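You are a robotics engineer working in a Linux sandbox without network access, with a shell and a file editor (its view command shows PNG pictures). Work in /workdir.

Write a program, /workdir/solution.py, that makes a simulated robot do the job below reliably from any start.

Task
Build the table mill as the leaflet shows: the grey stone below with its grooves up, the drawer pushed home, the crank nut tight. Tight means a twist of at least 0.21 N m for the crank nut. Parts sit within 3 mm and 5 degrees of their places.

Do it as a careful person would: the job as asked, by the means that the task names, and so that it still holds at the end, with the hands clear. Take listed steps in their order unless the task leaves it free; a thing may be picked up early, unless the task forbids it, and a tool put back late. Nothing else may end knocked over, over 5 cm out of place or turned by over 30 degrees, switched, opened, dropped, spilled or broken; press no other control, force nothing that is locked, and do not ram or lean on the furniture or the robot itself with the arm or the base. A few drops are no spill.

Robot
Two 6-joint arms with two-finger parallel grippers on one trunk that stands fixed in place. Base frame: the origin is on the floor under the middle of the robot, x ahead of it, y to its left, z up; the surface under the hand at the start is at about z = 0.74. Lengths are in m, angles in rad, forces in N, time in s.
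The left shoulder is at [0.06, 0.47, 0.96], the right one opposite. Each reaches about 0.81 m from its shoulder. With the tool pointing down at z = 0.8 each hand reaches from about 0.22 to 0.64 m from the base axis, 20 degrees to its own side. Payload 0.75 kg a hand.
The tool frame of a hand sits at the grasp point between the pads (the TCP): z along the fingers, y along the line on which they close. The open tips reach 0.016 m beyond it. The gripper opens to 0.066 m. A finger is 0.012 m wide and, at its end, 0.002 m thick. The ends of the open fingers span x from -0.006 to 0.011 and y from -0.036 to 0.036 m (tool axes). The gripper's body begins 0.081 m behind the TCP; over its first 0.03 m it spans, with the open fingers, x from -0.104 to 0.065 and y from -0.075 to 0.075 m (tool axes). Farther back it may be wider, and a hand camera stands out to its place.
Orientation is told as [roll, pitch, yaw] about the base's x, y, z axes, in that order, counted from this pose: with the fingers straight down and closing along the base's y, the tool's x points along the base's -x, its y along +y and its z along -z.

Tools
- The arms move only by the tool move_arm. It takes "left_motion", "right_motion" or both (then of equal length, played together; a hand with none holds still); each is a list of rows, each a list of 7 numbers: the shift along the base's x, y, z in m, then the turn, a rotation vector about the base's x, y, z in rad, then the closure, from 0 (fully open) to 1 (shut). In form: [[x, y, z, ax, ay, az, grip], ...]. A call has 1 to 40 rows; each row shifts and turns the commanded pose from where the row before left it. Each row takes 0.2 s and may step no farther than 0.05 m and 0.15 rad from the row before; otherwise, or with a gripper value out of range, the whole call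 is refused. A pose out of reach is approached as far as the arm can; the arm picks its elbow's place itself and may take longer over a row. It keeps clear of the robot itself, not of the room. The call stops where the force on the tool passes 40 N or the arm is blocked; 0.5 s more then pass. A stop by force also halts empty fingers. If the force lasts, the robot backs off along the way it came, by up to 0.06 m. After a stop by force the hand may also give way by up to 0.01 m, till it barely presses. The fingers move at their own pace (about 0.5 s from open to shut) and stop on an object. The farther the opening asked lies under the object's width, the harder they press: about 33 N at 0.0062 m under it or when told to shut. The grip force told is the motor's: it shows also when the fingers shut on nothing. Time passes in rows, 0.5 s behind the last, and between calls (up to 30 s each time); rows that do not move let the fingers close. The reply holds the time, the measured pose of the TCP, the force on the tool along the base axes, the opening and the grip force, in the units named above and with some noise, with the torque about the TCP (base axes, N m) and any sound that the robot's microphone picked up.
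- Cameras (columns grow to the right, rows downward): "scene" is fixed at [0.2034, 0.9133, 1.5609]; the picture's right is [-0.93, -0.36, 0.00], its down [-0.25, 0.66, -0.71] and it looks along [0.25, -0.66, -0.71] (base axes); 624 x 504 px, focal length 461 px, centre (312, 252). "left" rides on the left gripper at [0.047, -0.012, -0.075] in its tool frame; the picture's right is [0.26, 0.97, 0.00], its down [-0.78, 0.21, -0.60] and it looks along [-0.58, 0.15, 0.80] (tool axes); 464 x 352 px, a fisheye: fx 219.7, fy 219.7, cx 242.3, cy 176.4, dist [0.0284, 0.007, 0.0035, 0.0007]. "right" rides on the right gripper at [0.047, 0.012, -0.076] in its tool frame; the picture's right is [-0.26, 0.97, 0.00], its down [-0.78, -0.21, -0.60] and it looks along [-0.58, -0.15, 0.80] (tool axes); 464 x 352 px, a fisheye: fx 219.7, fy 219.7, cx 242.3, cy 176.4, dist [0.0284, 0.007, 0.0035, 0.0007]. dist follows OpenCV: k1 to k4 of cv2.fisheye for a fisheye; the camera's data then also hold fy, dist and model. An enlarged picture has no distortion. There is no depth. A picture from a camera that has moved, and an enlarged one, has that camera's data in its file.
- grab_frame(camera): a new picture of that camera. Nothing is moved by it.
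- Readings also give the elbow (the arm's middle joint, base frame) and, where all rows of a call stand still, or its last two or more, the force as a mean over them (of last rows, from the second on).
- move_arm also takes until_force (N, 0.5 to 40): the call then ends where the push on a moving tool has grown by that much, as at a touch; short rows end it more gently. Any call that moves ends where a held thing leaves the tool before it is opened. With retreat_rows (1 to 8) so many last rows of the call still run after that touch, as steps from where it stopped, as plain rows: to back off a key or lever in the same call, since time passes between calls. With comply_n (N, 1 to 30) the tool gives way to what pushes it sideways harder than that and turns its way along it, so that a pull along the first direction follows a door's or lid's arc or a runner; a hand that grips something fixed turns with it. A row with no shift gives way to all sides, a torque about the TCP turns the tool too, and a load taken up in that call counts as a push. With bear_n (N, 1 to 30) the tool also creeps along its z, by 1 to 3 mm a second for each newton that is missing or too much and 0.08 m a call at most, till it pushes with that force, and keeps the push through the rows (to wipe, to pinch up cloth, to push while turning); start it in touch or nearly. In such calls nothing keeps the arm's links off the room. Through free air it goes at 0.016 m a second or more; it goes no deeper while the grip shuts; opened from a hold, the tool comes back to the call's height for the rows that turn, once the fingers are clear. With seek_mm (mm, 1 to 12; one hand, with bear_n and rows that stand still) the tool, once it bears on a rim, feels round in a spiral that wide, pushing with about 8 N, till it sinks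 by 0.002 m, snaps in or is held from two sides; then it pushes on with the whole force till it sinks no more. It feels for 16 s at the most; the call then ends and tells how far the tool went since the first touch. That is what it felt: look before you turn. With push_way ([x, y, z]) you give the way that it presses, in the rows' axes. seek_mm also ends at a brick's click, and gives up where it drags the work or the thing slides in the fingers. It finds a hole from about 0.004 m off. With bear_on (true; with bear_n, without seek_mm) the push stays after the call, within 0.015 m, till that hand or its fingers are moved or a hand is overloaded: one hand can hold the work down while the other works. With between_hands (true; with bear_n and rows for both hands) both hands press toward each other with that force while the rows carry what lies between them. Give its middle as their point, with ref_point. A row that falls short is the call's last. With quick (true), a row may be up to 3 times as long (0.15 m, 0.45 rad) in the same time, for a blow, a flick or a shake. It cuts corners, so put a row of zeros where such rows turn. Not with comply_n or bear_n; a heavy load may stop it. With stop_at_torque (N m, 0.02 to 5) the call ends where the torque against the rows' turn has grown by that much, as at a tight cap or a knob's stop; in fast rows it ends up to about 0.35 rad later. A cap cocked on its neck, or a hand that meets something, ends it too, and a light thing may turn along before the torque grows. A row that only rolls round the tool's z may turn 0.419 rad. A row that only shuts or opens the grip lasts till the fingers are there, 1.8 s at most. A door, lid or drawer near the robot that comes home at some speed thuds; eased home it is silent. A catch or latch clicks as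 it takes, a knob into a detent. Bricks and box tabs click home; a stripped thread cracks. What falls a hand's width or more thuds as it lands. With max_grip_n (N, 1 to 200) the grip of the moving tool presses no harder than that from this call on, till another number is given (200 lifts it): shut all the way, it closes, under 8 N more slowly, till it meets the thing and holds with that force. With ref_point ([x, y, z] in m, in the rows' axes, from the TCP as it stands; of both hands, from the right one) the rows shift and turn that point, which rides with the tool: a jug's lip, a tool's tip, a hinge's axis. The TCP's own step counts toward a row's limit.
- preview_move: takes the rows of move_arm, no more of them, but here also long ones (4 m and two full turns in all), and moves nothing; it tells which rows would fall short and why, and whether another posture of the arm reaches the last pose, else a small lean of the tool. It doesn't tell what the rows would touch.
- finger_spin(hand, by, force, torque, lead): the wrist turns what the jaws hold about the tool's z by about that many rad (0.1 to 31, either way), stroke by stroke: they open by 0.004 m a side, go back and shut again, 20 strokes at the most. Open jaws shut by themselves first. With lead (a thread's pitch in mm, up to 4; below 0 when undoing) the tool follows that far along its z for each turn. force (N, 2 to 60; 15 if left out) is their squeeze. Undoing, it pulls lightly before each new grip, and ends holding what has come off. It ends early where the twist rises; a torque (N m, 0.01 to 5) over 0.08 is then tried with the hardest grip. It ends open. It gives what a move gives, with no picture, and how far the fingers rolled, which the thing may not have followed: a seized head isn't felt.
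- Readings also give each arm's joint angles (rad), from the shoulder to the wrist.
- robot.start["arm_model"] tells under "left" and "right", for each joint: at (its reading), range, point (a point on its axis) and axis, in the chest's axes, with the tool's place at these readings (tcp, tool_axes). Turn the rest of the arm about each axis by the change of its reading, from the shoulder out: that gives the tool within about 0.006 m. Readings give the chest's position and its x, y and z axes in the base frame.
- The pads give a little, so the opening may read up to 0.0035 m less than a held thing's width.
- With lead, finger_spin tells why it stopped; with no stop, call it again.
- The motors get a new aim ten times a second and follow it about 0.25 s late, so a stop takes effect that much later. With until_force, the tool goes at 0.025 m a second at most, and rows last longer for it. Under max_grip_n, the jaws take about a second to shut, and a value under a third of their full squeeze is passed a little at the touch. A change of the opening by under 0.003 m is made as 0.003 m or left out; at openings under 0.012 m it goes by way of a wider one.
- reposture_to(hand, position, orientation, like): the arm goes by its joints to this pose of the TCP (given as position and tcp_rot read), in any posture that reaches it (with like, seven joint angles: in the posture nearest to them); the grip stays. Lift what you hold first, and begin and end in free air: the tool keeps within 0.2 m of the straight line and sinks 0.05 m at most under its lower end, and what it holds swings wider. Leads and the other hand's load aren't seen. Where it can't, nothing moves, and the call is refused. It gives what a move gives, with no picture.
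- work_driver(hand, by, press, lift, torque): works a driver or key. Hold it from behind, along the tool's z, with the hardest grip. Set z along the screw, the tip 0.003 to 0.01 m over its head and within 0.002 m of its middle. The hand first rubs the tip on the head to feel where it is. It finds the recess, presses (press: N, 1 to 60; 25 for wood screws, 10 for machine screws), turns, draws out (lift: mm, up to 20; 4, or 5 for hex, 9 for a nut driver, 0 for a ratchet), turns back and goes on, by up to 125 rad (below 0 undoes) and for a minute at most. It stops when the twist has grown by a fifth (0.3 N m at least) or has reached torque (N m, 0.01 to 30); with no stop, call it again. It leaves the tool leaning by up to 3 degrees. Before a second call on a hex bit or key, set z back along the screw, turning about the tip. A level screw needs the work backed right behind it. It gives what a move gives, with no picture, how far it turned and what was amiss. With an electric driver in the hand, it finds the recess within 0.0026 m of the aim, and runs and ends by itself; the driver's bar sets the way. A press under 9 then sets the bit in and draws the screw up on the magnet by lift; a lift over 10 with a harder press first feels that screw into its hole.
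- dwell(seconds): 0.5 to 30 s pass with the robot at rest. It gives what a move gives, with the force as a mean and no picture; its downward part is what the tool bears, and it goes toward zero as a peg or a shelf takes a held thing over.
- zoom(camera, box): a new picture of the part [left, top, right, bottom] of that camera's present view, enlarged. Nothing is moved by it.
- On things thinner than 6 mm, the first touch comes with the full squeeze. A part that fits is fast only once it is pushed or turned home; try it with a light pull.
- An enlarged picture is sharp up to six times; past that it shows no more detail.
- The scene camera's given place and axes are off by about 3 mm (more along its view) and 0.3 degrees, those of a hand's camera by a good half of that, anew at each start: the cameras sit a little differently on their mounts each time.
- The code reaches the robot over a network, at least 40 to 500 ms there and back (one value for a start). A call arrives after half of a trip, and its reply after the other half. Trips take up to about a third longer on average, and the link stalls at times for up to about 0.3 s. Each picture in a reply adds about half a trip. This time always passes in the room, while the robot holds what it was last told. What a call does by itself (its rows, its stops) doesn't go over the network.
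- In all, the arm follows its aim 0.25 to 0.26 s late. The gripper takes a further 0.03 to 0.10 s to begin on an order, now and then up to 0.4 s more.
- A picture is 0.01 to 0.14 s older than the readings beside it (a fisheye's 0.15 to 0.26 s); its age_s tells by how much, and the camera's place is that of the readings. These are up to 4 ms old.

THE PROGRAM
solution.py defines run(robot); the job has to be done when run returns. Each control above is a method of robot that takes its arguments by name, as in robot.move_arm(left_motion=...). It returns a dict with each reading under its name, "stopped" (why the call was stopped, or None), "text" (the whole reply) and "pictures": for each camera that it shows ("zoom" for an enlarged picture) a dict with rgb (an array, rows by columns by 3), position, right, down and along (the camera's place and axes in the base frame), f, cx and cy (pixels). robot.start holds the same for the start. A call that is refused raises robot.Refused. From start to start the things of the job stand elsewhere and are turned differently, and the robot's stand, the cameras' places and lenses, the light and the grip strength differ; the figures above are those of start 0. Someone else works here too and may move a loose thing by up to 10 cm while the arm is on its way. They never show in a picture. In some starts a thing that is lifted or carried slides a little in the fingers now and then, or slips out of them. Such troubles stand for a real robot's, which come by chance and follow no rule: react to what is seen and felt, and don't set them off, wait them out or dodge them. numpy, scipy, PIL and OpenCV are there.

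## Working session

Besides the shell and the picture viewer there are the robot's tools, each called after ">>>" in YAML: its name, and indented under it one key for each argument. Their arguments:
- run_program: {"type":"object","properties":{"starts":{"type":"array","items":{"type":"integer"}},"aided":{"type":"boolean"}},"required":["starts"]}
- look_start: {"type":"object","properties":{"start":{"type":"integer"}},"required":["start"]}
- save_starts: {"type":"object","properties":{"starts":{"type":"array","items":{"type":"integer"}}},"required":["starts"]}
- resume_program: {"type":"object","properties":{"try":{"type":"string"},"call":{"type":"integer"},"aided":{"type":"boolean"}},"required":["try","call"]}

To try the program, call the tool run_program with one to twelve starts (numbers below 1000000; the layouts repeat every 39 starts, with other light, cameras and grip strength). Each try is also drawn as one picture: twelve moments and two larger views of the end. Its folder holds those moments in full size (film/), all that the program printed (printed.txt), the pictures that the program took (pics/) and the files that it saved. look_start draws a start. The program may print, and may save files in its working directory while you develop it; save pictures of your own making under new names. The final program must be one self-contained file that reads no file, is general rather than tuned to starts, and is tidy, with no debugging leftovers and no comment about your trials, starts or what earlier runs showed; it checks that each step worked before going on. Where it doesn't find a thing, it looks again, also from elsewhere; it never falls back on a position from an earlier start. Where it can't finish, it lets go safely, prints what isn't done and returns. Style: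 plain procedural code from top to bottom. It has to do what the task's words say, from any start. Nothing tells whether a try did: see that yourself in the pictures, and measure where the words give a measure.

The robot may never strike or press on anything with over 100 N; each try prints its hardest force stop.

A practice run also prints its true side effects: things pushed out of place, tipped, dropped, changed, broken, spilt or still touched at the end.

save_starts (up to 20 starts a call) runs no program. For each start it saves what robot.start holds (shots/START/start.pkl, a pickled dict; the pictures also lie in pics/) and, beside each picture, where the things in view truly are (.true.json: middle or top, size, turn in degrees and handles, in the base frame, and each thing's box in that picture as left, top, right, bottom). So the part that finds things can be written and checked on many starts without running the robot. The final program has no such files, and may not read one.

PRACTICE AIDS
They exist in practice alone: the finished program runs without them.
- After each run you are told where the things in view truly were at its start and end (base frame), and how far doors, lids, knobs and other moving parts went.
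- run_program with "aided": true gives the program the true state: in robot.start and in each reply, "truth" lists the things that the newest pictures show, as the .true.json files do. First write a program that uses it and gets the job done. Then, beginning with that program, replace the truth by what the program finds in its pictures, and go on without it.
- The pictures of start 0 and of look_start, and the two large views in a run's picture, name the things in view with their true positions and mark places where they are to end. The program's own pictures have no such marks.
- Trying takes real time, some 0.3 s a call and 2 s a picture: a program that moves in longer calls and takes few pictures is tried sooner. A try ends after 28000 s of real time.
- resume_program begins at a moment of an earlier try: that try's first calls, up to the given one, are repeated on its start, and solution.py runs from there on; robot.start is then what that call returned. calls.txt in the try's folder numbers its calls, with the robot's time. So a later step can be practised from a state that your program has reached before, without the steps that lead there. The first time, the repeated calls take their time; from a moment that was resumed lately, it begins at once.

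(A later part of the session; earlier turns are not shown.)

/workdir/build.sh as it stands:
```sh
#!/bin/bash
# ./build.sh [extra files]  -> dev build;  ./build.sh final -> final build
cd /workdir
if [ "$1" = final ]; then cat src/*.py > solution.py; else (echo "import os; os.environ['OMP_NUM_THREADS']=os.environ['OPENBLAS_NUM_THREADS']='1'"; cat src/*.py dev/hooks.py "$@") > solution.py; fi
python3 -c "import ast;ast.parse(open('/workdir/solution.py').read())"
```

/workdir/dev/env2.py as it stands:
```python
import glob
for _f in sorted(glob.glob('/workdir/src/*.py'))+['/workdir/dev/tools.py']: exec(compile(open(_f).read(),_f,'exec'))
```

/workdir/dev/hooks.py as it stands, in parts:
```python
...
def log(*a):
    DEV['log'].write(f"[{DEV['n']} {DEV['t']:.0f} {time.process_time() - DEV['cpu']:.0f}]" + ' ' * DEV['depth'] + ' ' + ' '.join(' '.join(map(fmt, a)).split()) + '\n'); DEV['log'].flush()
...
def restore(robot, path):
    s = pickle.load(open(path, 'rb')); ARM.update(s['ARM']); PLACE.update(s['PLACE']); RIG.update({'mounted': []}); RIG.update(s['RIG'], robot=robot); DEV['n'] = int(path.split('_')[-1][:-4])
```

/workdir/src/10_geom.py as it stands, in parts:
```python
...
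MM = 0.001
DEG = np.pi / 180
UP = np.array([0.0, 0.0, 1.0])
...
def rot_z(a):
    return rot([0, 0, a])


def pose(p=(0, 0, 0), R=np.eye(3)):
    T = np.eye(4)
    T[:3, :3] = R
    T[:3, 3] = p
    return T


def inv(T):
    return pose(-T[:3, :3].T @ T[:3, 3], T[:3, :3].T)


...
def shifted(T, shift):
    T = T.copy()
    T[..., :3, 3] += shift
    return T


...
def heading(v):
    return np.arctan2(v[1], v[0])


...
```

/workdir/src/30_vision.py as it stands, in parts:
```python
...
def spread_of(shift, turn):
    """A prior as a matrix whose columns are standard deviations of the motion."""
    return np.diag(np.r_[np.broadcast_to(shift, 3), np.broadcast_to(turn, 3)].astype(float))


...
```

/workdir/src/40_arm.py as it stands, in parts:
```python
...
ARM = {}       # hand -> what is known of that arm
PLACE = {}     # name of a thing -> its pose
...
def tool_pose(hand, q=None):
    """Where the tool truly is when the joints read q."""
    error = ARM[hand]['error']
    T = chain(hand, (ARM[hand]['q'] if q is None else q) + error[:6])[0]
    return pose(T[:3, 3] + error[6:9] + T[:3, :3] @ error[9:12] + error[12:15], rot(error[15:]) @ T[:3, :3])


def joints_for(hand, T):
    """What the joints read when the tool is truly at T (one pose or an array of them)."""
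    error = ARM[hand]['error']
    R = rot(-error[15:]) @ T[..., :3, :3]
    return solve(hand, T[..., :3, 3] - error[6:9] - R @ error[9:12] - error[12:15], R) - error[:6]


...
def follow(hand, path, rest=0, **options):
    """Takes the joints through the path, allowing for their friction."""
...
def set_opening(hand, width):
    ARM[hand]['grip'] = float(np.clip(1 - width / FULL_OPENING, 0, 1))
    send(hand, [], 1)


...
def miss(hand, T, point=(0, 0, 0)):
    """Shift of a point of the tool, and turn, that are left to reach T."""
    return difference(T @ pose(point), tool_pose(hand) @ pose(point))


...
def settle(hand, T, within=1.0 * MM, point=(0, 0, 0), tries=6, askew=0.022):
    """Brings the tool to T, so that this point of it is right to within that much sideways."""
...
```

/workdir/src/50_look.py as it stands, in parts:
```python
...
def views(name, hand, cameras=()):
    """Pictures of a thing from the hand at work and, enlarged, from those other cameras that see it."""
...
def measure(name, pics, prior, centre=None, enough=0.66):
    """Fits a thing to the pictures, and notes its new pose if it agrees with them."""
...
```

```bash
cd /workdir; cat dev/hooks.py dev/mock.py; cat tmp/t2.py; cat dev/sub.py; ls runs; df -h . | tail -1
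```

```text
# ---- development hooks
import os, sys, time, pickle, copy, traceback
os.makedirs('dbg', exist_ok=True)
np.set_printoptions(precision=1, suppress=True, linewidth=200)
cv2.setNumThreads(1)
DEV = dict(n=0, t=0.0, log=open('log.txt', 'w'), depth=0, k=0, cpu=time.process_time())
def fmt(x): return '[' + ' '.join(f'{v:.1f}'.replace('-0.0', '0').replace('.0', '') for v in x) + ']' if isinstance(x, np.ndarray) and x.ndim == 1 else str(x)
def log(*a):
    DEV['log'].write(f"[{DEV['n']} {DEV['t']:.0f} {time.process_time() - DEV['cpu']:.0f}]" + ' ' * DEV['depth'] + ' ' + ' '.join(' '.join(map(fmt, a)).split()) + '\n'); DEV['log'].flush()
class Proxy:
    def __init__(s, r): s.r = r; s.start = r.start; s.Refused = r.Refused
    def __getattr__(s, name):
        f = getattr(s.r, name)
        def call(**k):
            r = f(**k); DEV['n'] += 1; DEV['t'] = r.get('t', DEV['t'])
            if name not in ('grab_frame', 'zoom'):
                extra = [l for l in r['text'].split('\n') if l and not l.startswith(('t:', 'left_', 'right_', 'chest')) and 'joints allow' not in l]
                if extra or r['stopped']: log('REPLY', r['stopped'], extra)
            if DEV.get('until', 1e9) < DEV['t']: raise RuntimeError('time')
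            return r
        return call
def traced(name, show=None, state=False):
    f = globals()[name]
    def g(*a, **k):
        if state: save_state(name)
        log('>', name, *[x for x in a if isinstance(x, (str, float, int))]); DEV['depth'] += 1
        try: r = f(*a, **k)
        except Setback as e: log('! Setback', e); raise
        finally: DEV['depth'] -= 1
        if show: log('<', name, show(r, *a, **k))
        return r
    globals()[name] = g
def flat(t): return [y for x in t for y in flat(x)] if isinstance(t, tuple) else [t]
def quiet(name, show):
    f = globals()[name]
    def g(*a, **k):
        n = DEV['n']; r = f(*a, **k); log(name, f"({DEV['n'] - n})", *flat(show(r, *a, **k))); return r
    globals()[name] = g
def save_state(tag):
    rig = {k: v for k, v in RIG.items() if k not in ('robot', 'scene')}
    slim = lambda p: {k: v for k, v in p.items() if k in ('T', 'f', 'dist', 'c', 'valid', 'robot') and k != 'robot'}
    pickle.dump(dict(ARM={h: dict(a, lens=slim(a['lens'])) for h, a in ARM.items()}, PLACE=PLACE, RIG=dict(rig, scene=slim(RIG['scene']))), open(f"dbg/state_{DEV['n']}.pkl", 'wb'))
def overlay(pic, bodies, others, tag, crop=None):
    im = np.clip(255 * (pic['image'] / 255) ** 0.8, 0, 255).astype(np.uint8)
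    im = cv2.resize(im, None, fx=2, fy=2, interpolation=cv2.INTER_CUBIC)
    for B, O, col in ((others, bodies, (0, 200, 255)), (bodies, others, (0, 255, 0))):
        if B:
            u = ((project(pic, outline(pic, B, O, gap=2, most=1500)[0]) + .5) * 2).astype(int)
            ok = (u[:, 0] >= 0) & (u[:, 1] >= 0) & (u[:, 0] < im.shape[1]) & (u[:, 1] < im.shape[0]); im[u[ok, 1], u[ok, 0]] = col
    if pic.get('camera') != 'scene': im = im[::-1, ::-1]
    cv2.imwrite(f"dbg/{DEV['n']:04d}_{tag}_{pic.get('camera')}.jpg", im[..., ::-1], [1, 85])
_align = align
def align(*a, **k):
    DEV['fit'] = _align(*a, **k); return DEV['fit']
_measure = measure
def measure(name, pics, prior, *a, **k):
    T0 = PLACE[name]; c = MESH[kind(name)]['centre']; r = _measure(name, pics, prior, *a, **k); f = DEV['fit']
    each = [refine([p], [(MESH[kind(name)], f['motion'] @ T0)], all_but(name), apply(T0, c), prior * 1e-3, np.zeros(prior.shape[1]), (1,), 300) for p in pics[:4]]
    log('measure', name, r, f"score {f['score']:.2f}", ' '.join(f"{p['camera'][0]}:{e['score']:.2f}/{e['count']}" for p, e in zip(pics, each)), 'moved', difference(f['motion'] @ T0 @ pose(c), T0 @ pose(c)) * 1e3)
    if DRAW or not r:
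        for p in pics[:3]: overlay(p, [(MESH[kind(name)], f['motion'] @ T0)], all_but(name), name)
    return r
_calibrate = calibrate
def calibrate(pic, *a):
    h = pic['camera']; T0 = tool_pose(h); r = _calibrate(pic, *a); f = DEV['fit']
    log('calibrate', h, r, f"score {f['score']:.2f}/{f['count']}", difference(tool_pose(h), T0) * 1e3, 'r', ARM[h]['error'][12:] * 1e3)
    if not r: overlay(pic, all_but(), [], 'cal')
    return r
_send = send
def send(hand, aims, rest=0, **o):
    r = _send(hand, aims, rest, **o); a = ARM[hand]
    print(hand, a['held'], *np.r_[a['q'], a['aim'], a['slack'], a['wrench'], a['width']].round(4), file=DEV.setdefault('j', open('joints.txt', 'a')), flush=True)
    return r
def tilt_of(T): return round(np.degrees(np.arccos(-T[2, 2])))
DRAW = True
quiet('settle', lambda r, h, T, within=0, point=(0, 0, 0), *a, **k: (h, miss(h, T, point) * 1e3))
quiet('slide', lambda r, h, T, stride=0, push=0, point=(0, 0, 0), *a, **k: (h, f'left {r * 1e3:.1f}', miss(h, T, point) * 1e3, ARM[h]['wrench'][:3]))
quiet('travel', lambda r, h, T: (h, miss(h, T, (0, 0, 0)) * 1e3))
quiet('relax', lambda r, h, *a: (h, ARM[h]['wrench'][:3]))
quiet('set_opening', lambda r, h, w: (h, f"{w * 1e3:.1f} -> {ARM[h]['width'] * 1e3:.1f}"))
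quiet('calibrate_mount', lambda r, h, s: (h, difference(ARM[h]['mount'], ARM[h]['told_mount']) * 1e3, DEV['fit']['score']))
quiet('plan_fetching', lambda r, name, *a: (name, round(r[0], 1), r[1] and (r[1]['hand'], 'tilt', tilt_of(PLACE[name] @ r[1]['G']), 'camz', round((PLACE[name] @ r[1]['G'])[2, 0], 2), 'w', round(r[1]['width'] * 1e3, 1), 'at', r[1]['G'][:3, 3] * 1e3)))
_check_base = check_base
def check_base():
    T = PLACE['base']; _check_base(); log('check_base', f"{DEV['fit']['score']:.2f}/{DEV['fit']['count']}", difference(PLACE['base'], T)[[0, 1, 5]] * 1e3)
_accept = accept
def accept(found, least):
    _accept(found, least)
    for name in sorted({f[2] for f in found}):
        log('finds', name, name in PLACE, *[f"{s:.2f}@{(apply(T, MESH[kind(name)]['centre'])[:2] * 1e3).round()}" for s, T, n in sorted(found, key=lambda f: -f[0]) if n == name][:5])
for _n in ('survey', 'take', 'hand_over', 'set_down', 'push_drawer'): traced(_n, state=_n != 'survey')
traced('mount', state=True)
_print = print
def print(*a, **k):
    if 'file' not in k: log('PRINT', *a)
    if 'file' in k or not QUIET: _print(*a, **k)
QUIET = True
_run = run
def run(robot):
    try: (main if 'main' in globals() else _run)(Proxy(robot))
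    except Exception: log(traceback.format_exc()); _print(traceback.format_exc()[-300:])
    save_state('end'); log('END')
def restore(robot, path):
    s = pickle.load(open(path, 'rb')); ARM.update(s['ARM']); PLACE.update(s['PLACE']); RIG.update({'mounted': []}); RIG.update(s['RIG'], robot=robot); DEV['n'] = int(path.split('_')[-1][:-4])
exec(open('/workdir/dev/env2.py').read())
NAME={'flour drawer':'drawer','bed stone':'bed','mill spindle':'spindle','iron rynd':'rynd','runner stone':'runner','stone case':'case','brass damsel':'damsel','turned leg':'leg','hopper frame':'frame','mill hopper':'hopper','hopper lid':'lid','crank handle':'crank','crank nut':'nut'}
YAW0={'drawer':90,'frame':90}
class Fake: pass
def load_start(s):
    r=Fake(); r.start=pickle.load(open(f'/workdir/shots/{s}/start.pkl','rb')); PLACE.clear(); connect(r); return r
def true_places(s):
    ts=truth(s); sp=[t for t in ts if t['name']=='mill spindle'][0]['centre']; off=np.r_[sp[0]-.35,sp[1]-.52,0]
    B=pose(np.array([.525,.155,.752])+off)
    out=dict(base=B,mat=B,rack=B@pose([-.175,-.395,0]),block=B@pose([-.175,.365,0]))
    keep=dict(PLACE); PLACE.update(out)
    for k in range(4): out[f'leg{k+1}']=out['rack']@pose([0,.075-.05*k,0])
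    for t in ts:
        n=NAME[t['name']]
        if n=='leg': continue
        m=MESH[n]; R=rot_z((t['yaw']+YAW0.get(n,0))*DEG)
        if t['tilt']>45: R=R@min(rests(n),key=lambda R:abs(np.degrees(np.arccos(R[2,2]))-t['tilt']))
        c=np.r_[t['centre'][:2],.752]+R@(m['mass_centre']-m['centre'])*[1,1,0]
        out[n]=laid(m,R,c[None])[0] if t['tilt'] else pose(np.r_[t['centre'][:2],.752]-R@(m['centre']*[1,1,0]),R)
    PLACE.clear(); PLACE.update(keep)
    return out
def load_state(path):
    s = pickle.load(open(path, 'rb')); ARM.update(s['ARM']); PLACE.clear(); PLACE.update(s['PLACE']); RIG.update(s['RIG'])
exec(open('dev/mock.py').read())
def tl(T): return round(np.degrees(np.arccos(-T[2,2])))
only=[a for a in sys.argv[1:] if not a.isdigit()]
for s in [int(a) for a in sys.argv[1:] if a.isdigit()]:
    load_start(s); PLACE.update(true_places(s)); out=[]
    for name,(x,y,z,yaw),rise,_ in STEPS:
        if name not in PLACE: continue
        seat=PLACE['base']@pose(np.array([x,y,z])*MM,rot_z(yaw*DEG)); seats=seat@twins(name); t=time.time(); rise=rise*MM+.02
        if not only or kind(name) in only:
            cost,tk=plan_fetching(name,seats,rise); txt=f'{name}:{cost:.1f}'
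            if tk:
                h=tk['hand']; txt+=f" {h[0]}{tl(PLACE[name]@tk['G'])}"
                c,p=plan_setting(h,name,inv(tk['G']),tk['width'],seats,rise)
                if c>12:
                    c,p=plan_passing(h,name,inv(tk['G']),tk['width'],finishing(name,seats,rise))
                    if p and 'taking' in p: txt+=f" >H{tl(seat@p['taking']['G'])}"
                    elif p: txt+=f" >S{(p['seat'][:2,3]*1e3).round().astype(int)}"
            out.append(txt+(f' ({time.time()-t:.0f}s)' if time.time()-t>4 else ''))
        PLACE[name]=seat if name!='drawer' else seat@pose([.069,0,0])
    print(s,' | '.join(out),flush=True)
def sub(p,a,b,n=1):
    p='/workdir/'+p; s=open(p).read(); assert a in s,(p,a); open(p,'w').write(s.replace(a,b,n))
def cut(p,a,b,new):
    p='/workdir/'+p; s=open(p).read(); i=s.index(a); j=len(s) if b is None else s.index(b,i); open(p,'w').write(s[:i]+new+s[j:])
002_start1
004_start1
005_start0
006_start0
007_start78
008_start2
008_start22
008_start25
008_start5
008_start6
008_start7
009_start22
009_start5
009_start7
010_start2
010_start25
010_start31
010_start7
011_start0
011_start1
011_start2
012_start0
012_start7
013_start0
014_start0
015_start0
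016_start0
017_start0
018_start0
019_start0
020_start0
020_start5
021_start0
022_start0
023_start0
024_start0
025_start0
026_start0
027_start0
028_start0
029_start0
/dev/vda        252G  2.6G   79G   4% /
```

```bash
cd /workdir; ls runs/029_start0 runs/029_start0/dbg | head -60; tail -12 runs/029_start0/log.txt; tail -8 runs/029_start0/calls.txt; tail -8 runs/029_start0/joints.txt; ls *.png tmp/*.png | head -40
```

```text
runs/029_start0:
calls.txt
dbg
film
film.png
joints.txt
log.txt
pics
printed.txt
solution.py

runs/029_start0/dbg:
1230_nut_right.jpg
1239_nut_right.jpg
1248_nut_right.jpg
1257_nut_right.jpg
1266_nut_right.jpg
1275_nut_right.jpg
1284_nut_right.jpg
1293_nut_right.jpg
1302_nut_right.jpg
1311_nut_right.jpg
1320_nut_right.jpg
1329_nut_right.jpg
1338_nut_right.jpg
1345_nut_right.jpg
state_1222.pkl
state_1226.pkl
state_1231.pkl
state_1235.pkl
state_1240.pkl
state_1244.pkl
state_1249.pkl
state_1253.pkl
state_1258.pkl
state_1262.pkl
state_1267.pkl
state_1271.pkl
state_1276.pkl
state_1280.pkl
state_1285.pkl
state_1289.pkl
state_1294.pkl
state_1298.pkl
state_1303.pkl
state_1307.pkl
state_1312.pkl
state_1316.pkl
state_1321.pkl
state_1325.pkl
state_1330.pkl
state_1334.pkl
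state_1339.pkl
state_1343.pkl
state_1345.pkl
[1338 1909 4] NUT 25 True [-0.2 -140.7 81] yaw 40.4
[1339 1911 4] set_opening (1) right 24.0 -> 28.1
[1340 1914 4] arc 35 [-1 -0.2 -1.3 -2.8 6.6 -0.3] [-3.3 -8.1 0.3 13 -13 40] 28.1
[1341 1916 4] set_opening (1) right 39.0 -> 39.2
[1342 1918 4] arc 80 [-3 -0.9 0 -7 2.3 5.6] [-14.2 -11.6 1.1 -1 -4 -8] 39.2
[1343 1919 4] set_opening (1) right 24.0 -> 28.8
[1344 1922 4] REPLY stopped in row 9 (right hand): the torque grew by the amount asked; the commanded pose is now the measured one ['stopped in row 9 (right hand): the torque grew by the amount asked; the commanded pose is now the measured one']
[1344 1922 4] STOP the right arm stopped: stopped in row 9 (right hand): the torque grew by the amount asked; the commanded pose is now the measured one [-5.2 -7 -2.6 -3 -4 -2] 35.921581156002276
[1345 1922 4] calibrate right True score 0.58/436 [1 2.1 -0.8 2 -2 1.4] r [1 2.1 -0.8 2 -1.9 1.3]
[1345 1922 4] measure nut True score 0.69 r:0.69/145 moved [-0.1 0.4 -0.9 -0.6 -0.8 241.8]
[1345 1922 4] NUT 27 True [-0.3 -140.3 80.2] yaw -5.8
[1345 1922 4] END
1338 1909.3 s grab_frame
1339 1911.2 s move_arm
1340 1914.5 s move_arm
1341 1915.7 s move_arm
1342 1917.8 s move_arm
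1343 1918.9 s move_arm
1344 1922.3 s move_arm
1345 1922.5 s grab_frame
right None 0.8618 0.939 0.8495 -0.19 0.8318 0.2504 0.8813 1.0037 0.7542 -0.2221 0.8658 0.2921 0.0038 0.011 -0.005 -0.0025 0.0018 0.003 0.34 -1.13 0.54 0.11 -0.02 0.04 0.0385
right None 0.725 1.0398 0.6429 0.349 1.0552 -0.8657 0.737 1.0959 0.563 0.3164 1.0412 -0.8317 -0.0038 0.011 -0.005 0.0025 0.0018 -0.003 -13.9 -11.9 0.3 0.04 -0.05 -0.05 0.0385
right None 0.7232 1.0479 0.6262 0.3495 1.068 -0.8686 0.737 1.0959 0.563 0.3164 1.0412 -0.8317 -0.0038 0.011 -0.005 0.0025 0.0018 -0.003 -9.69 -8.38 0.59 -0.16 -0.02 0.07 0.0281
right None 0.8569 0.9346 0.8504 -0.1955 0.8261 0.2545 0.8829 1.0037 0.7508 -0.2251 0.8702 0.3043 0.0038 0.011 -0.005 -0.0025 0.0018 0.003 -3.3 -8.1 0.3 0.13 -0.13 0.4 0.0281
right None 0.8663 0.9365 0.8486 -0.1977 0.8467 0.2643 0.8829 1.0037 0.7508 -0.2251 0.8702 0.3043 0.0038 0.011 -0.005 -0.0025 0.0018 0.003 -6.98 -9.98 0.5 0.06 -0.04 0.07 0.0392
right None 0.7223 1.0566 0.6164 0.3481 1.0535 -0.8573 0.734 1.1001 0.5603 0.3195 1.0268 -0.8309 -0.0038 0.011 -0.005 0.0025 0.0018 -0.003 -14.2 -11.6 1.1 -0.01 -0.04 -0.08 0.0392
right None 0.7236 1.0598 0.6109 0.3546 1.064 -0.8605 0.734 1.1001 0.5603 0.3195 1.0268 -0.8309 -0.0038 0.011 -0.005 0.0025 0.0018 -0.003 -15.82 -12.61 0.82 0.15 -0.02 -0.17 0.0288
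right None 0.8523 0.9406 0.8429 -0.1798 0.8284 0.2223 0.8523 0.9406 0.8429 -0.1798 0.8284 0.2223 0.0 0.0 0.0 0.0 0.0 0.0 -5.2 -7.0 -2.6 -0.03 -0.04 -0.02 0.0281
tmp/a.png
tmp/b.png
tmp/b0.png
tmp/b1.png
tmp/leaf.png
tmp/leafR.png
tmp/leaf_s.png
tmp/m0.png
tmp/m1.png
tmp/m2.pngls: cannot access '*.png': No such file or directory
```

View /workdir/start0/pics/000_scene.png

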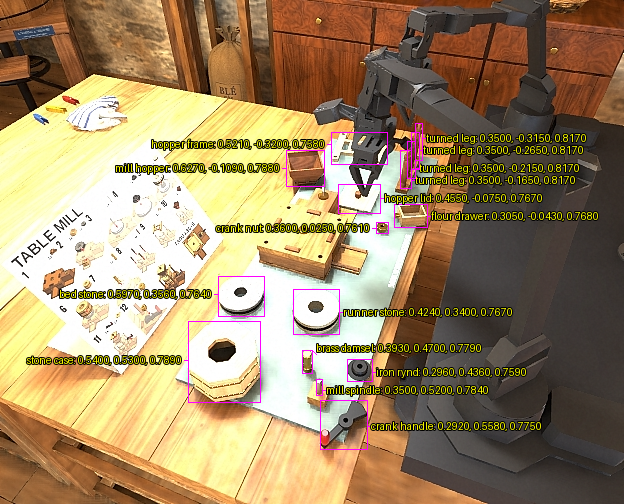

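View /workdir/tmp/leaf.png

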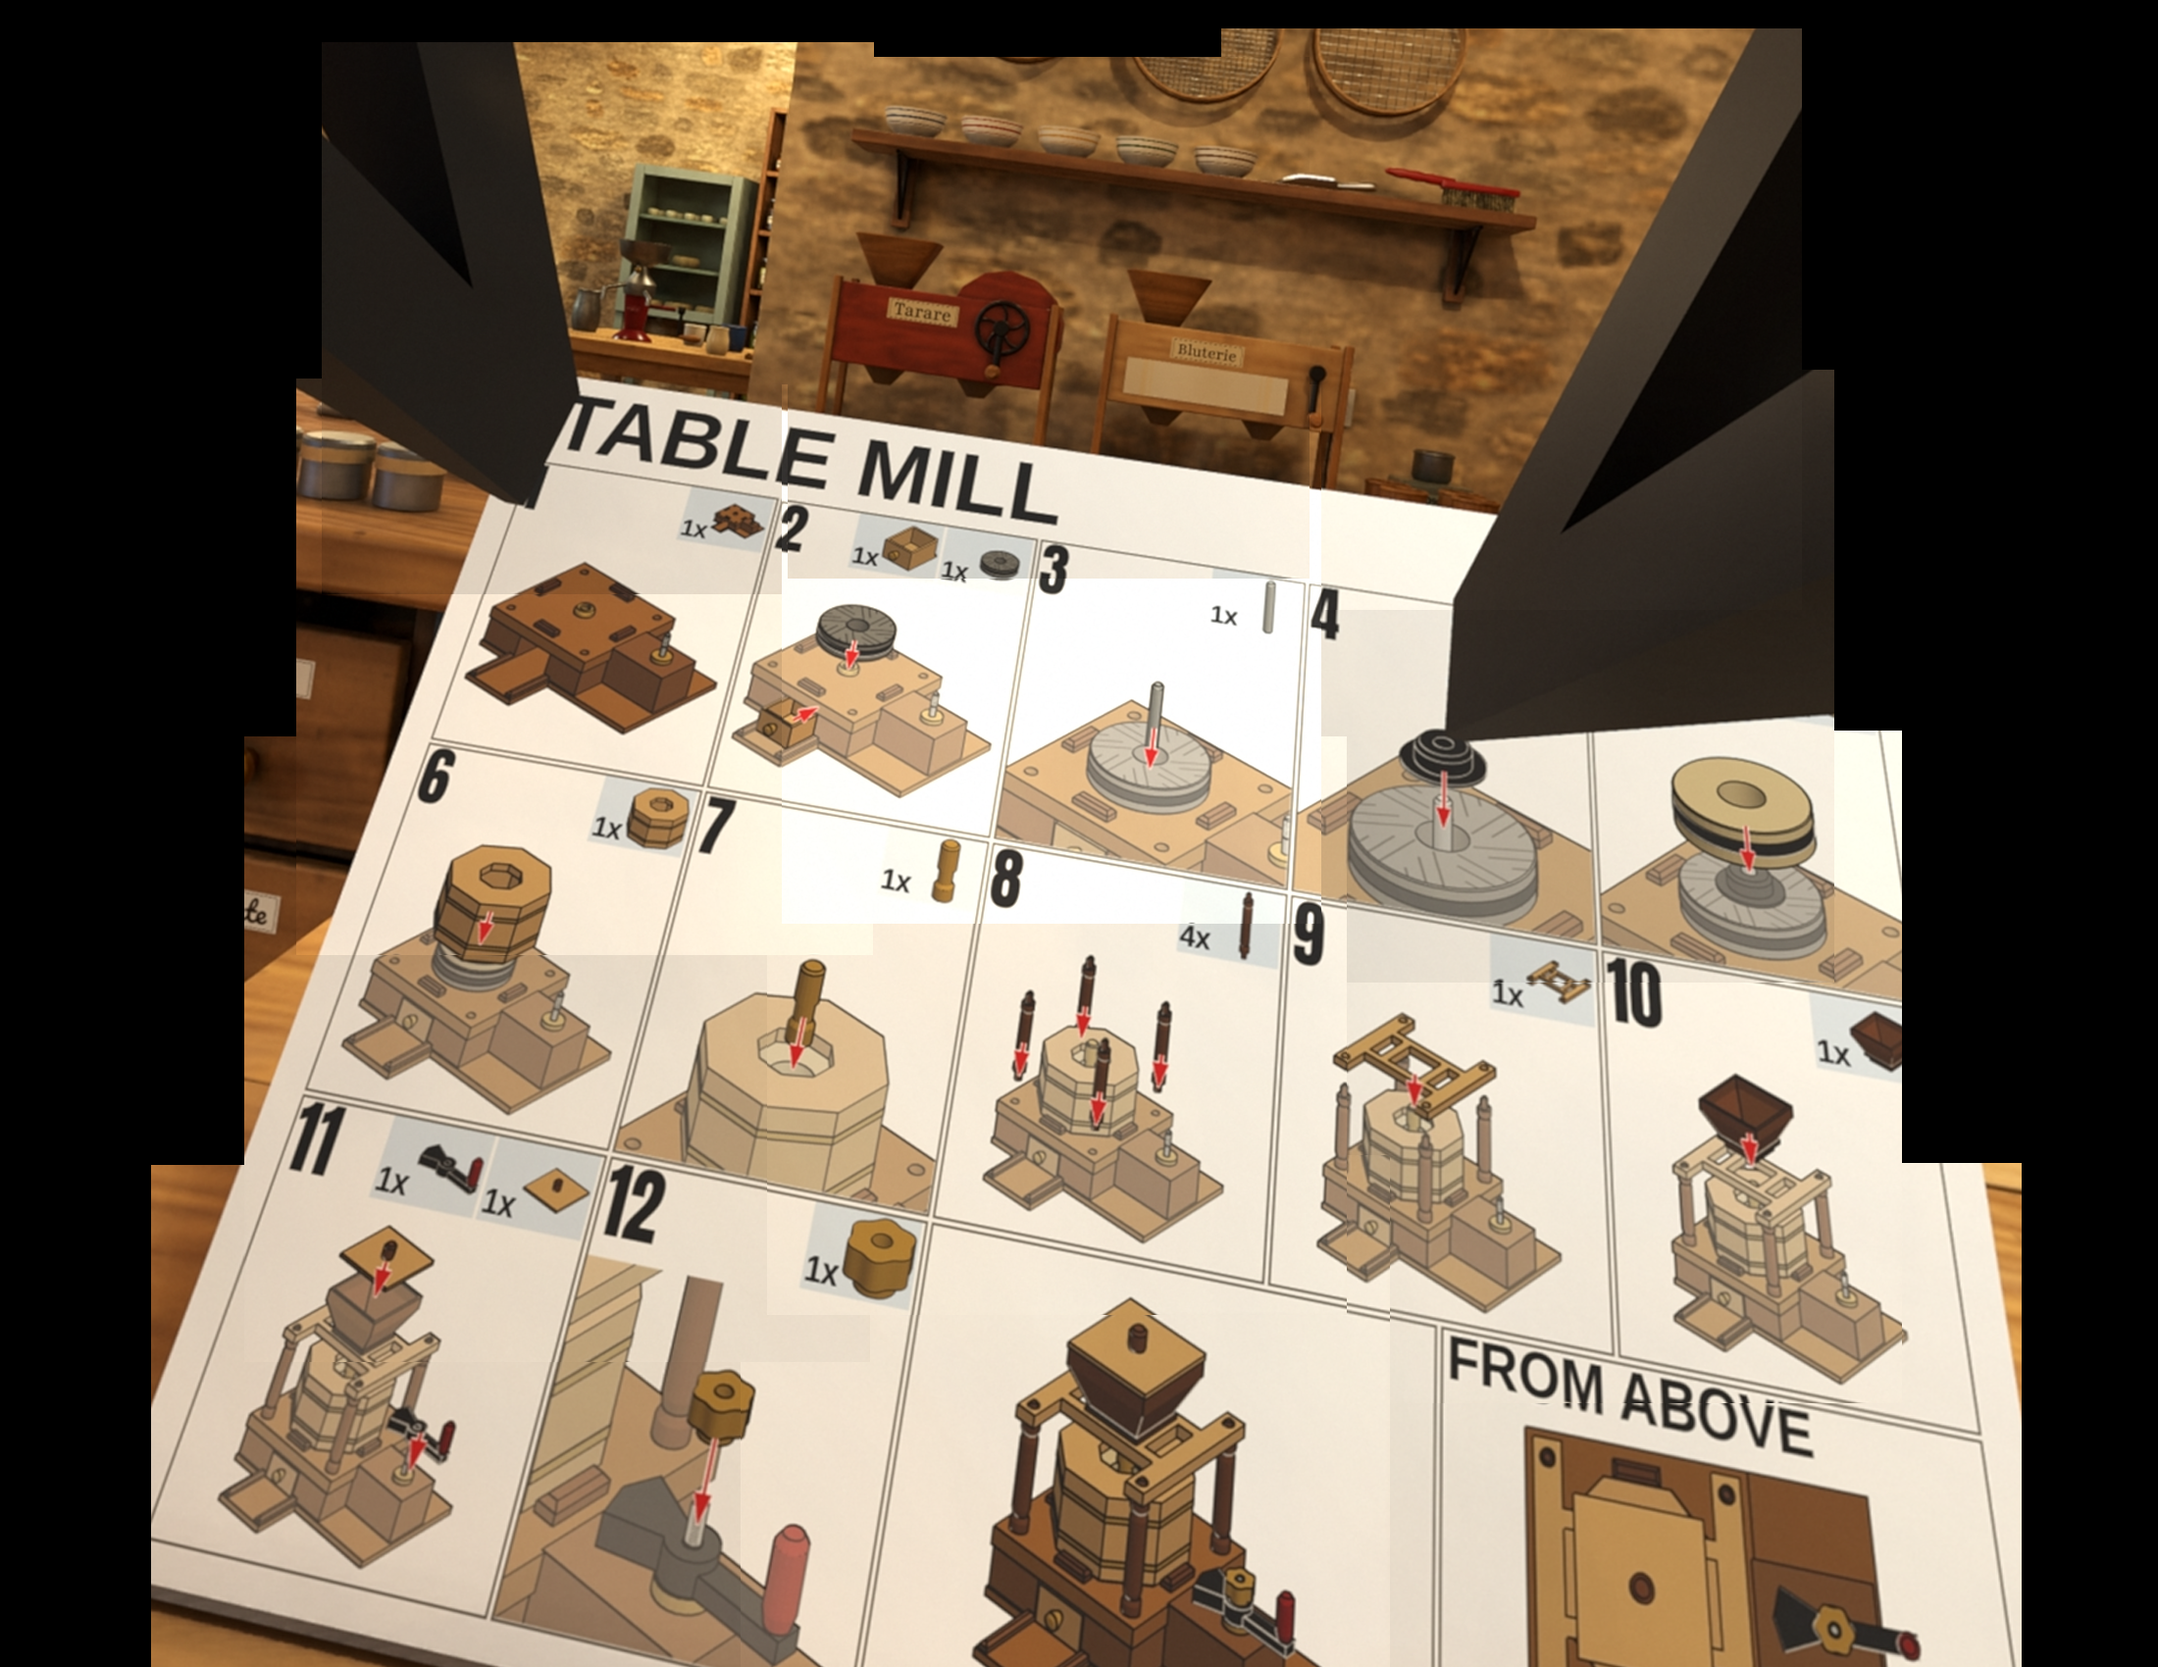

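View /workdir/runs/029_start0/dbg/1345_nut_right.jpg

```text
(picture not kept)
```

```bash
cd /workdir; cat > dev/e4.py <<'EOF'
def show(tag, hand):
    ok = measure('nut', views('nut', hand), spread_of([0.5 * MM, 0.5 * MM, 1 * MM], [0.01, 0.01, 0.25]), enough=0)
    X = inv(PLACE['base']) @ PLACE['nut']
    log('NUT', tag, ok, X[:3, 3] * 1e3, 'yaw', round(np.degrees(heading(X[:3, 0])), 1))
def main(robot):
    G = inv(pickle.load(open('/workdir/runs/027_start0/dbg/state_1143.pkl', 'rb'))['ARM']['right']['in_hand'])
    restore(robot, '/workdir/runs/029_start0/dbg/state_1339.pkl')
    hand = 'right'; arm = ARM[hand]; point = inv(G)[:3, 3]
    stud = PLACE['base'] @ pose([0, -0.14, 0])
    G = pose(R=rot_z(-heading(G[:3, 2]))) @ G
    def tool(a): return shifted(stud @ pose(R=rot_z(a * DEG)), UP * (PLACE['nut'][2, 3] - stud[2, 3])) @ G
    def tz(): 
        w = arm['wrench']; return (w[3:] + np.cross(tool_pose(hand)[:3, 3] - PLACE['nut'][:3, 3], w[:3]))[2]
    def step(a):
        follow(hand, np.linspace(arm['q'], joints_for(hand, tool(a)), 3)[1:], 2)
        log('arc', a, 'az', round(np.degrees(heading(tool_pose(hand)[:3, 2])), 1), 'TZ', round(tz(), 2), miss(hand, tool(a), point) * 1e3, arm['wrench'] * [1, 1, 1, 100, 100, 100], round(arm['width'] * 1e3, 1))
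    set_opening(hand, 0.039)
    for a in (75, 70, 65, 60, 55, 50, 45, 40, 35): step(a)
    for k in range(3):
        follow(hand, [joints_for(hand, tool(a)) for a in np.linspace(35, 80, 7)[1:]], 1)
        settle(hand, tool(80), 1 * MM, point, 4, 0.03)
        show('open', hand)
        set_opening(hand, 0); show('shut', hand)
        for a in (75, 70, 65, 60, 55, 50, 45, 40, 35):
            step(a); show(a, hand); PLACE['nut'] = PLACE['nut'] @ pose(R=rot_z(-3 * DEG))
            if tz() > 1.2: return
        set_opening(hand, 0.039); show('let go', hand)
EOF
./build.sh dev/e4.py
```

```text
(no output)
```

>>> resume_program:
  try: "029_start0"
  call: 1338

```text
start 0: the program ran to its end; ended at 2014 s after 93 calls; force stops 0; side effects: none; picture: runs/030_start0/film.png
truly, at the start (base frame, m): flour drawer middle [0.305, -0.043, 0.768], turned 116.0 degrees; bed stone middle [0.597, 0.356, 0.764], turned -52.0 degrees; mill spindle middle [0.35, 0.52, 0.784], turned -90.0 degrees; iron rynd middle [0.296, 0.436, 0.759], turned 98.0 degrees; runner stone middle [0.424, 0.34, 0.767], turned 158.0 degrees; stone case middle [0.54, 0.53, 0.789], turned -103.0 degrees; brass damsel middle [0.393, 0.47, 0.779], turned 149.0 degrees; turned leg middle [0.35, -0.165, 0.817], turned -90.0 degrees; turned leg middle [0.35, -0.215, 0.817], turned -90.0 degrees; turned leg middle [0.35, -0.265, 0.817], turned -90.0 degrees; turned leg middle [0.35, -0.315, 0.817], turned -90.0 degrees; hopper frame middle [0.521, -0.32, 0.758], turned 8.0 degrees; mill hopper middle [0.627, -0.109, 0.788], turned -151.0 degrees; hopper lid middle [0.455, -0.075, 0.767], turned -90.0 degrees; crank handle middle [0.292, 0.558, 0.775], turned 65.0 degrees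; crank nut middle [0.36, 0.025, 0.761], turned -90.0 degrees
truly, at the end (base frame, m): flour drawer middle [0.466, 0.147, 0.776], turned -94.0 degrees; stone case middle [0.525, 0.141, 0.849], turned -94.0 degrees; brass damsel middle [0.526, 0.141, 0.877], turned 21.0 degrees; turned leg middle [0.587, 0.069, 0.862], turned -49.0 degrees; turned leg middle [0.596, 0.205, 0.862], turned -110.0 degrees; turned leg middle [0.451, 0.079, 0.862], turned 12.0 degrees; turned leg middle [0.461, 0.214, 0.862], turned -21.0 degrees; hopper frame middle [0.524, 0.141, 0.918], turned 86.0 degrees; mill hopper middle [0.525, 0.14, 0.946], turned -3.0 degrees; hopper lid middle [0.526, 0.14, 0.99], turned -93.0 degrees; crank handle middle [0.513, -0.006, 0.841], turned -94.0 degrees; crank nut middle [0.514, 0.002, 0.841], turned -140.0 degrees; mill frame middle [0.486, 0.099, 0.801], turned -94.0 degrees; mill parts board middle [0.455, 0.109, 0.758], turned -90.0 degrees
```

```bash
cd /workdir; grep -E "arc|NUT|STOP|REPLY|set_open" runs/030_start0/log.txt | cut -c1-150
```

```text
[1340 1910 0] set_opening (1) right 39.0 -> 38.5
[1341 1912 0] arc 75 az 75.5 TZ 0.14 [-2 -0.6 3 5.8 -1.8 -5.6] [15.7 13.2 -2.1 1 8 11] 38.5
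[1342 1913 0] arc 70 az 69.7 TZ 0.1 [0.8 -0.1 -1.1 -7.9 8.2 -1.1] [14.3 12.2 -2.4 -14 -1 10] 38.5
[1343 1915 0] arc 65 az 65.3 TZ 0.14 [-0.9 0.8 0.1 1.3 -3.3 1.6] [10.6 8.6 -2.1 -1 3 12] 38.5
[1344 1916 0] arc 60 az 60.5 TZ 0.09 [-0.1 -1 -0.7 -8.2 2.5 -2.9] [13.7 12.5 -2 -2 8 10] 38.5
[1345 1918 0] arc 55 az 54.5 TZ 0.07 [0.5 -0.4 -1.6 -5.5 12.7 -1.1] [13.6 12.6 -2.1 -11 12 8] 38.5
[1346 1920 0] arc 50 az 50.1 TZ 0.09 [0.5 0.4 -2.5 -2.1 -1.7 5.1] [-7 -8.1 0.6 -10 7 9] 38.5
[1347 1921 0] arc 45 az 45.1 TZ 0.06 [-2.2 -0.4 -2.6 -7.6 9.4 -1.6] [-4.8 -6 1.1 -11 3 7] 38.5
[1348 1922 0] arc 40 az 39.6 TZ 0.12 [1.4 0.2 1.3 3.9 3.4 0.6] [-6.8 -9 1 1 -4 10] 38.5
[1349 1924 0] arc 35 az 34.9 TZ 0.04 [0.3 0.2 -0.2 -2.1 3.1 4] [-6.8 -9.1 1.1 -8 9 3] 38.5
[1355 1931 1] NUT open True [-0.3 -140.7 81.1] yaw 40.0
[1356 1933 1] set_opening (1) right 0.0 -> 25.6
[1357 1933 1] NUT shut True [-0.3 -140.5 81] yaw 29.5
[1358 1935 1] arc 75 az 75.2 TZ 0.12 [0.7 -3.4 -1.5 -6.3 4.6 -5.4] [21.3 19.9 -2.6 7 14 19] 25.6
[1359 1935 1] NUT 75 True [-0.4 -140.7 81] yaw 22.2
[1360 1937 1] arc 70 az 70.2 TZ 0.07 [2.5 -1.4 -1.4 -5 2 -2] [18.9 18.7 -2.4 8 19 13] 25.2
[1361 1937 1] NUT 70 True [-2.2 -141 78.9] yaw 10.8
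[1362 1939 1] arc 65 az 65.5 TZ 0.1 [2.2 -1.1 -3.2 -7.9 1.9 -4.2] [15.3 16.1 0 17 21 12] 25.2
[1363 1939 2] NUT 65 True [-2.9 -141.6 79] yaw 7.1
[1364 1941 2] arc 60 az 60.1 TZ 0.18 [2.1 -1 -3 -4.6 2.8 0.9] [11.7 12.7 0.2 39 35 19] 25.2
[1365 1941 2] NUT 60 True [-3.8 -141.6 79.3] yaw 3.3
[1366 1943 2] arc 55 az 55.2 TZ 0.29 [1.7 -1.4 -2.6 -5.7 8.1 -6.5] [11.5 13.9 -0.1 25 32 29] 25.6
[1367 1943 2] NUT 55 True [-4.6 -141.5 79.7] yaw 0.8
[1368 1945 2] arc 50 az 50.0 TZ 0.34 [2.2 -1.2 -2.1 -0.9 3.3 -1.8] [-7.6 -5.3 3 36 20 34] 25.6
[1369 1945 2] NUT 50 True [-5 -141.7 79.9] yaw -3.5
[1370 1947 2] arc 45 az 45.4 TZ 0.41 [1.8 -1.1 -1.8 -0.1 7.1 -13.7] [0.1 3.8 7.5 1 8 40] 25.6
[1371 1947 2] NUT 45 True [-5.5 -141.9 80.1] yaw -7.5
[1372 1949 2] arc 40 az 40.3 TZ 0.45 [1.6 -0.9 -1.9 -4.8 7.4 -4] [-7.4 -4.6 4 2 13 45] 25.6
[1373 1949 3] NUT 40 True [-5.8 -141.7 80.2] yaw -10.5
[1374 1951 3] arc 35 az 35.1 TZ 0.37 [0.7 -1.7 -1.6 -6.5 9.8 0.1] [-6.7 -2.9 3 10 1 36] 25.9
[1375 1951 3] NUT 35 True [-6.2 -141.6 80] yaw -11.1
[1376 1953 3] set_opening (1) right 39.0 -> 39.6
[1377 1953 3] NUT let go True [-6 -141.7 79.9] yaw -11.1
[1383 1960 3] NUT open False [-6 -141.7 79.9] yaw -11.1
[1384 1962 3] set_opening (1) right 0.0 -> 29.2
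[1385 1962 3] NUT shut False [-6 -141.7 79.9] yaw -11.1
[1386 1964 3] arc 75 az 74.7 TZ 0.44 [-0.5 0.4 0.6 -3.2 10.1 -7.3] [16.9 14.3 -0.3 2 21 35] 29.2
[1387 1964 4] NUT 75 False [-6 -141.7 79.9] yaw -11.1
[1388 1966 4] arc 70 az 69.8 TZ 0.33 [0 1.5 0.6 -4.9 4.8 0.7] [15.9 14.8 -1.1 -9 8 23] 28.8
[1389 1966 4] NUT 70 False [-6 -141.7 79.9] yaw -14.1
[1390 1968 4] arc 65 az 65.5 TZ 0.23 [0.4 2.1 0.5 -1.7 -6.5 4.3] [14.8 13.4 -0.7 0 30 13] 28.4
[1391 1968 4] NUT 65 False [-6 -141.7 79.9] yaw -17.1
[1392 1970 4] arc 60 az 60.4 TZ 0.17 [0.3 1.5 0.5 -2.1 -3.1 1.4] [13.9 12.8 -0.5 -9 25 9] 27.7
[1393 1970 4] NUT 60 False [-6 -141.7 79.9] yaw -20.1
[1394 1972 4] arc 55 az 55.1 TZ -0.13 [-0.4 1 0.6 -1.8 -3.1 5.8] [9.4 9.1 -1.2 4 33 -19] 26.6
[1395 1972 4] NUT 55 False [-6 -141.7 79.9] yaw -23.1
[1396 1974 4] arc 50 az 49.9 TZ -0.01 [-1 0.9 0.4 -3.4 6.3 -0.3] [12.2 11.7 -1.9 15 5 -8] 25.6
[1397 1974 5] NUT 50 False [-6 -141.7 79.9] yaw -26.1
[1398 1976 5] arc 45 az 44.9 TZ 0.53 [-0.1 0.7 0.2 4.4 9.1 -11.7] [10.6 8.9 -4.4 16 5 49] 25.2
[1399 1976 5] NUT 45 False [-6 -141.7 79.9] yaw -29.1
[1400 1978 5] arc 40 az 39.3 TZ 0.6 [0.2 1 0.2 5.2 14.2 -6.9] [4 2.2 0 -24 8 59] 25.6
[1401 1978 5] NUT 40 True [-5.5 -142.1 82.9] yaw -15.7
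[1402 1980 5] arc 35 az 34.9 TZ 0.75 [4.3 2.5 3.3 4.4 -4.8 3.3] [-7.7 -11 -4 14 5 76] 26.3
[1403 1980 5] NUT 35 True [-5.9 -142.1 80] yaw -14.6
[1404 1982 5] set_opening (1) right 39.0 -> 39.2
[1405 1982 5] NUT let go True [-5.9 -141.8 80.1] yaw -16.7
[1410 1989 6] NUT open True [-4.5 -142.9 79.8] yaw -18.5
[1411 1991 6] set_opening (1) right 0.0 -> 27.4
[1412 1991 6] NUT shut True [-2.6 -142.3 81] yaw -19.0
[1413 1993 6] arc 75 az 75.8 TZ 0.3 [0.4 -5.5 2.5 -10.5 4 -12.9] [17.7 16.9 -4.1 6 25 38] 27.0
[1414 1993 7] NUT 75 True [-1.6 -142.1 81] yaw -17.0
[1415 1995 7] arc 70 az 70.2 TZ 0.25 [4.3 -2.1 2.2 -4 1.1 -1.4] [18 19.8 -6.7 10 12 36] 26.6
[1416 1995 7] NUT 70 False [-1.6 -142.1 81] yaw -20.0
[1417 1998 7] arc 65 az 65.2 TZ 0.1 [3.9 -1.6 2.9 4.6 0.8 -5.5] [17.4 20.7 -8.2 14 -6 20] 25.9
[1418 1998 7] NUT 65 False [-1.6 -142.1 81] yaw -23.0
[1419 2000 7] arc 60 az 61.0 TZ 0.14 [3.5 -0.9 2.5 2.2 -4.6 -9.3] [17.2 22 -9.7 8 -10 23] 25.9
[1420 2000 8] NUT 60 False [-1.6 -142.1 81] yaw -26.0
[1421 2002 8] arc 55 az 56.0 TZ 0.07 [2.3 0 1.4 -4.4 -9.7 2.9] [16.5 22.1 -9.6 10 9 11] 24.8
[1422 2002 8] NUT 55 False [-1.6 -142.1 81] yaw -29.0
[1423 2004 8] arc 50 az 50.0 TZ 0.2 [1.3 0.1 0.9 -1.9 5.1 -1.8] [15.8 21.6 -9.6 13 21 23] 24.5
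[1424 2004 9] NUT 50 False [-1.6 -142.1 81] yaw -32.0
[1425 2006 9] arc 45 az 45.0 TZ 0.18 [1.9 2.2 0.5 5.5 -2.6 -0.9] [-7.2 -2.8 -9.2 20 -9 18] 24.5
[1426 2006 9] NUT 45 False [-1.6 -142.1 81] yaw -35.0
[1427 2009 9] arc 40 az 39.9 TZ 0.28 [1 2.3 0 2.2 -0.8 2.8] [-13.4 -9.8 -8.2 23 0 29] 24.5
[1428 2009 10] NUT 40 False [-1.6 -142.1 81] yaw -38.0
[1429 2011 10] arc 35 az 34.4 TZ 0.05 [-1 2.4 -0.4 -0.4 -0.9 14.9] [-16.5 -13.6 -6.7 19 -2 9] 23.0
[1430 2011 11] NUT 35 False [-1.6 -142.1 81] yaw -41.0
[1431 2013 11] set_opening (1) right 39.0 -> 39.2
[1432 2013 11] NUT let go False [-1.6 -142.1 81] yaw -44.0
```

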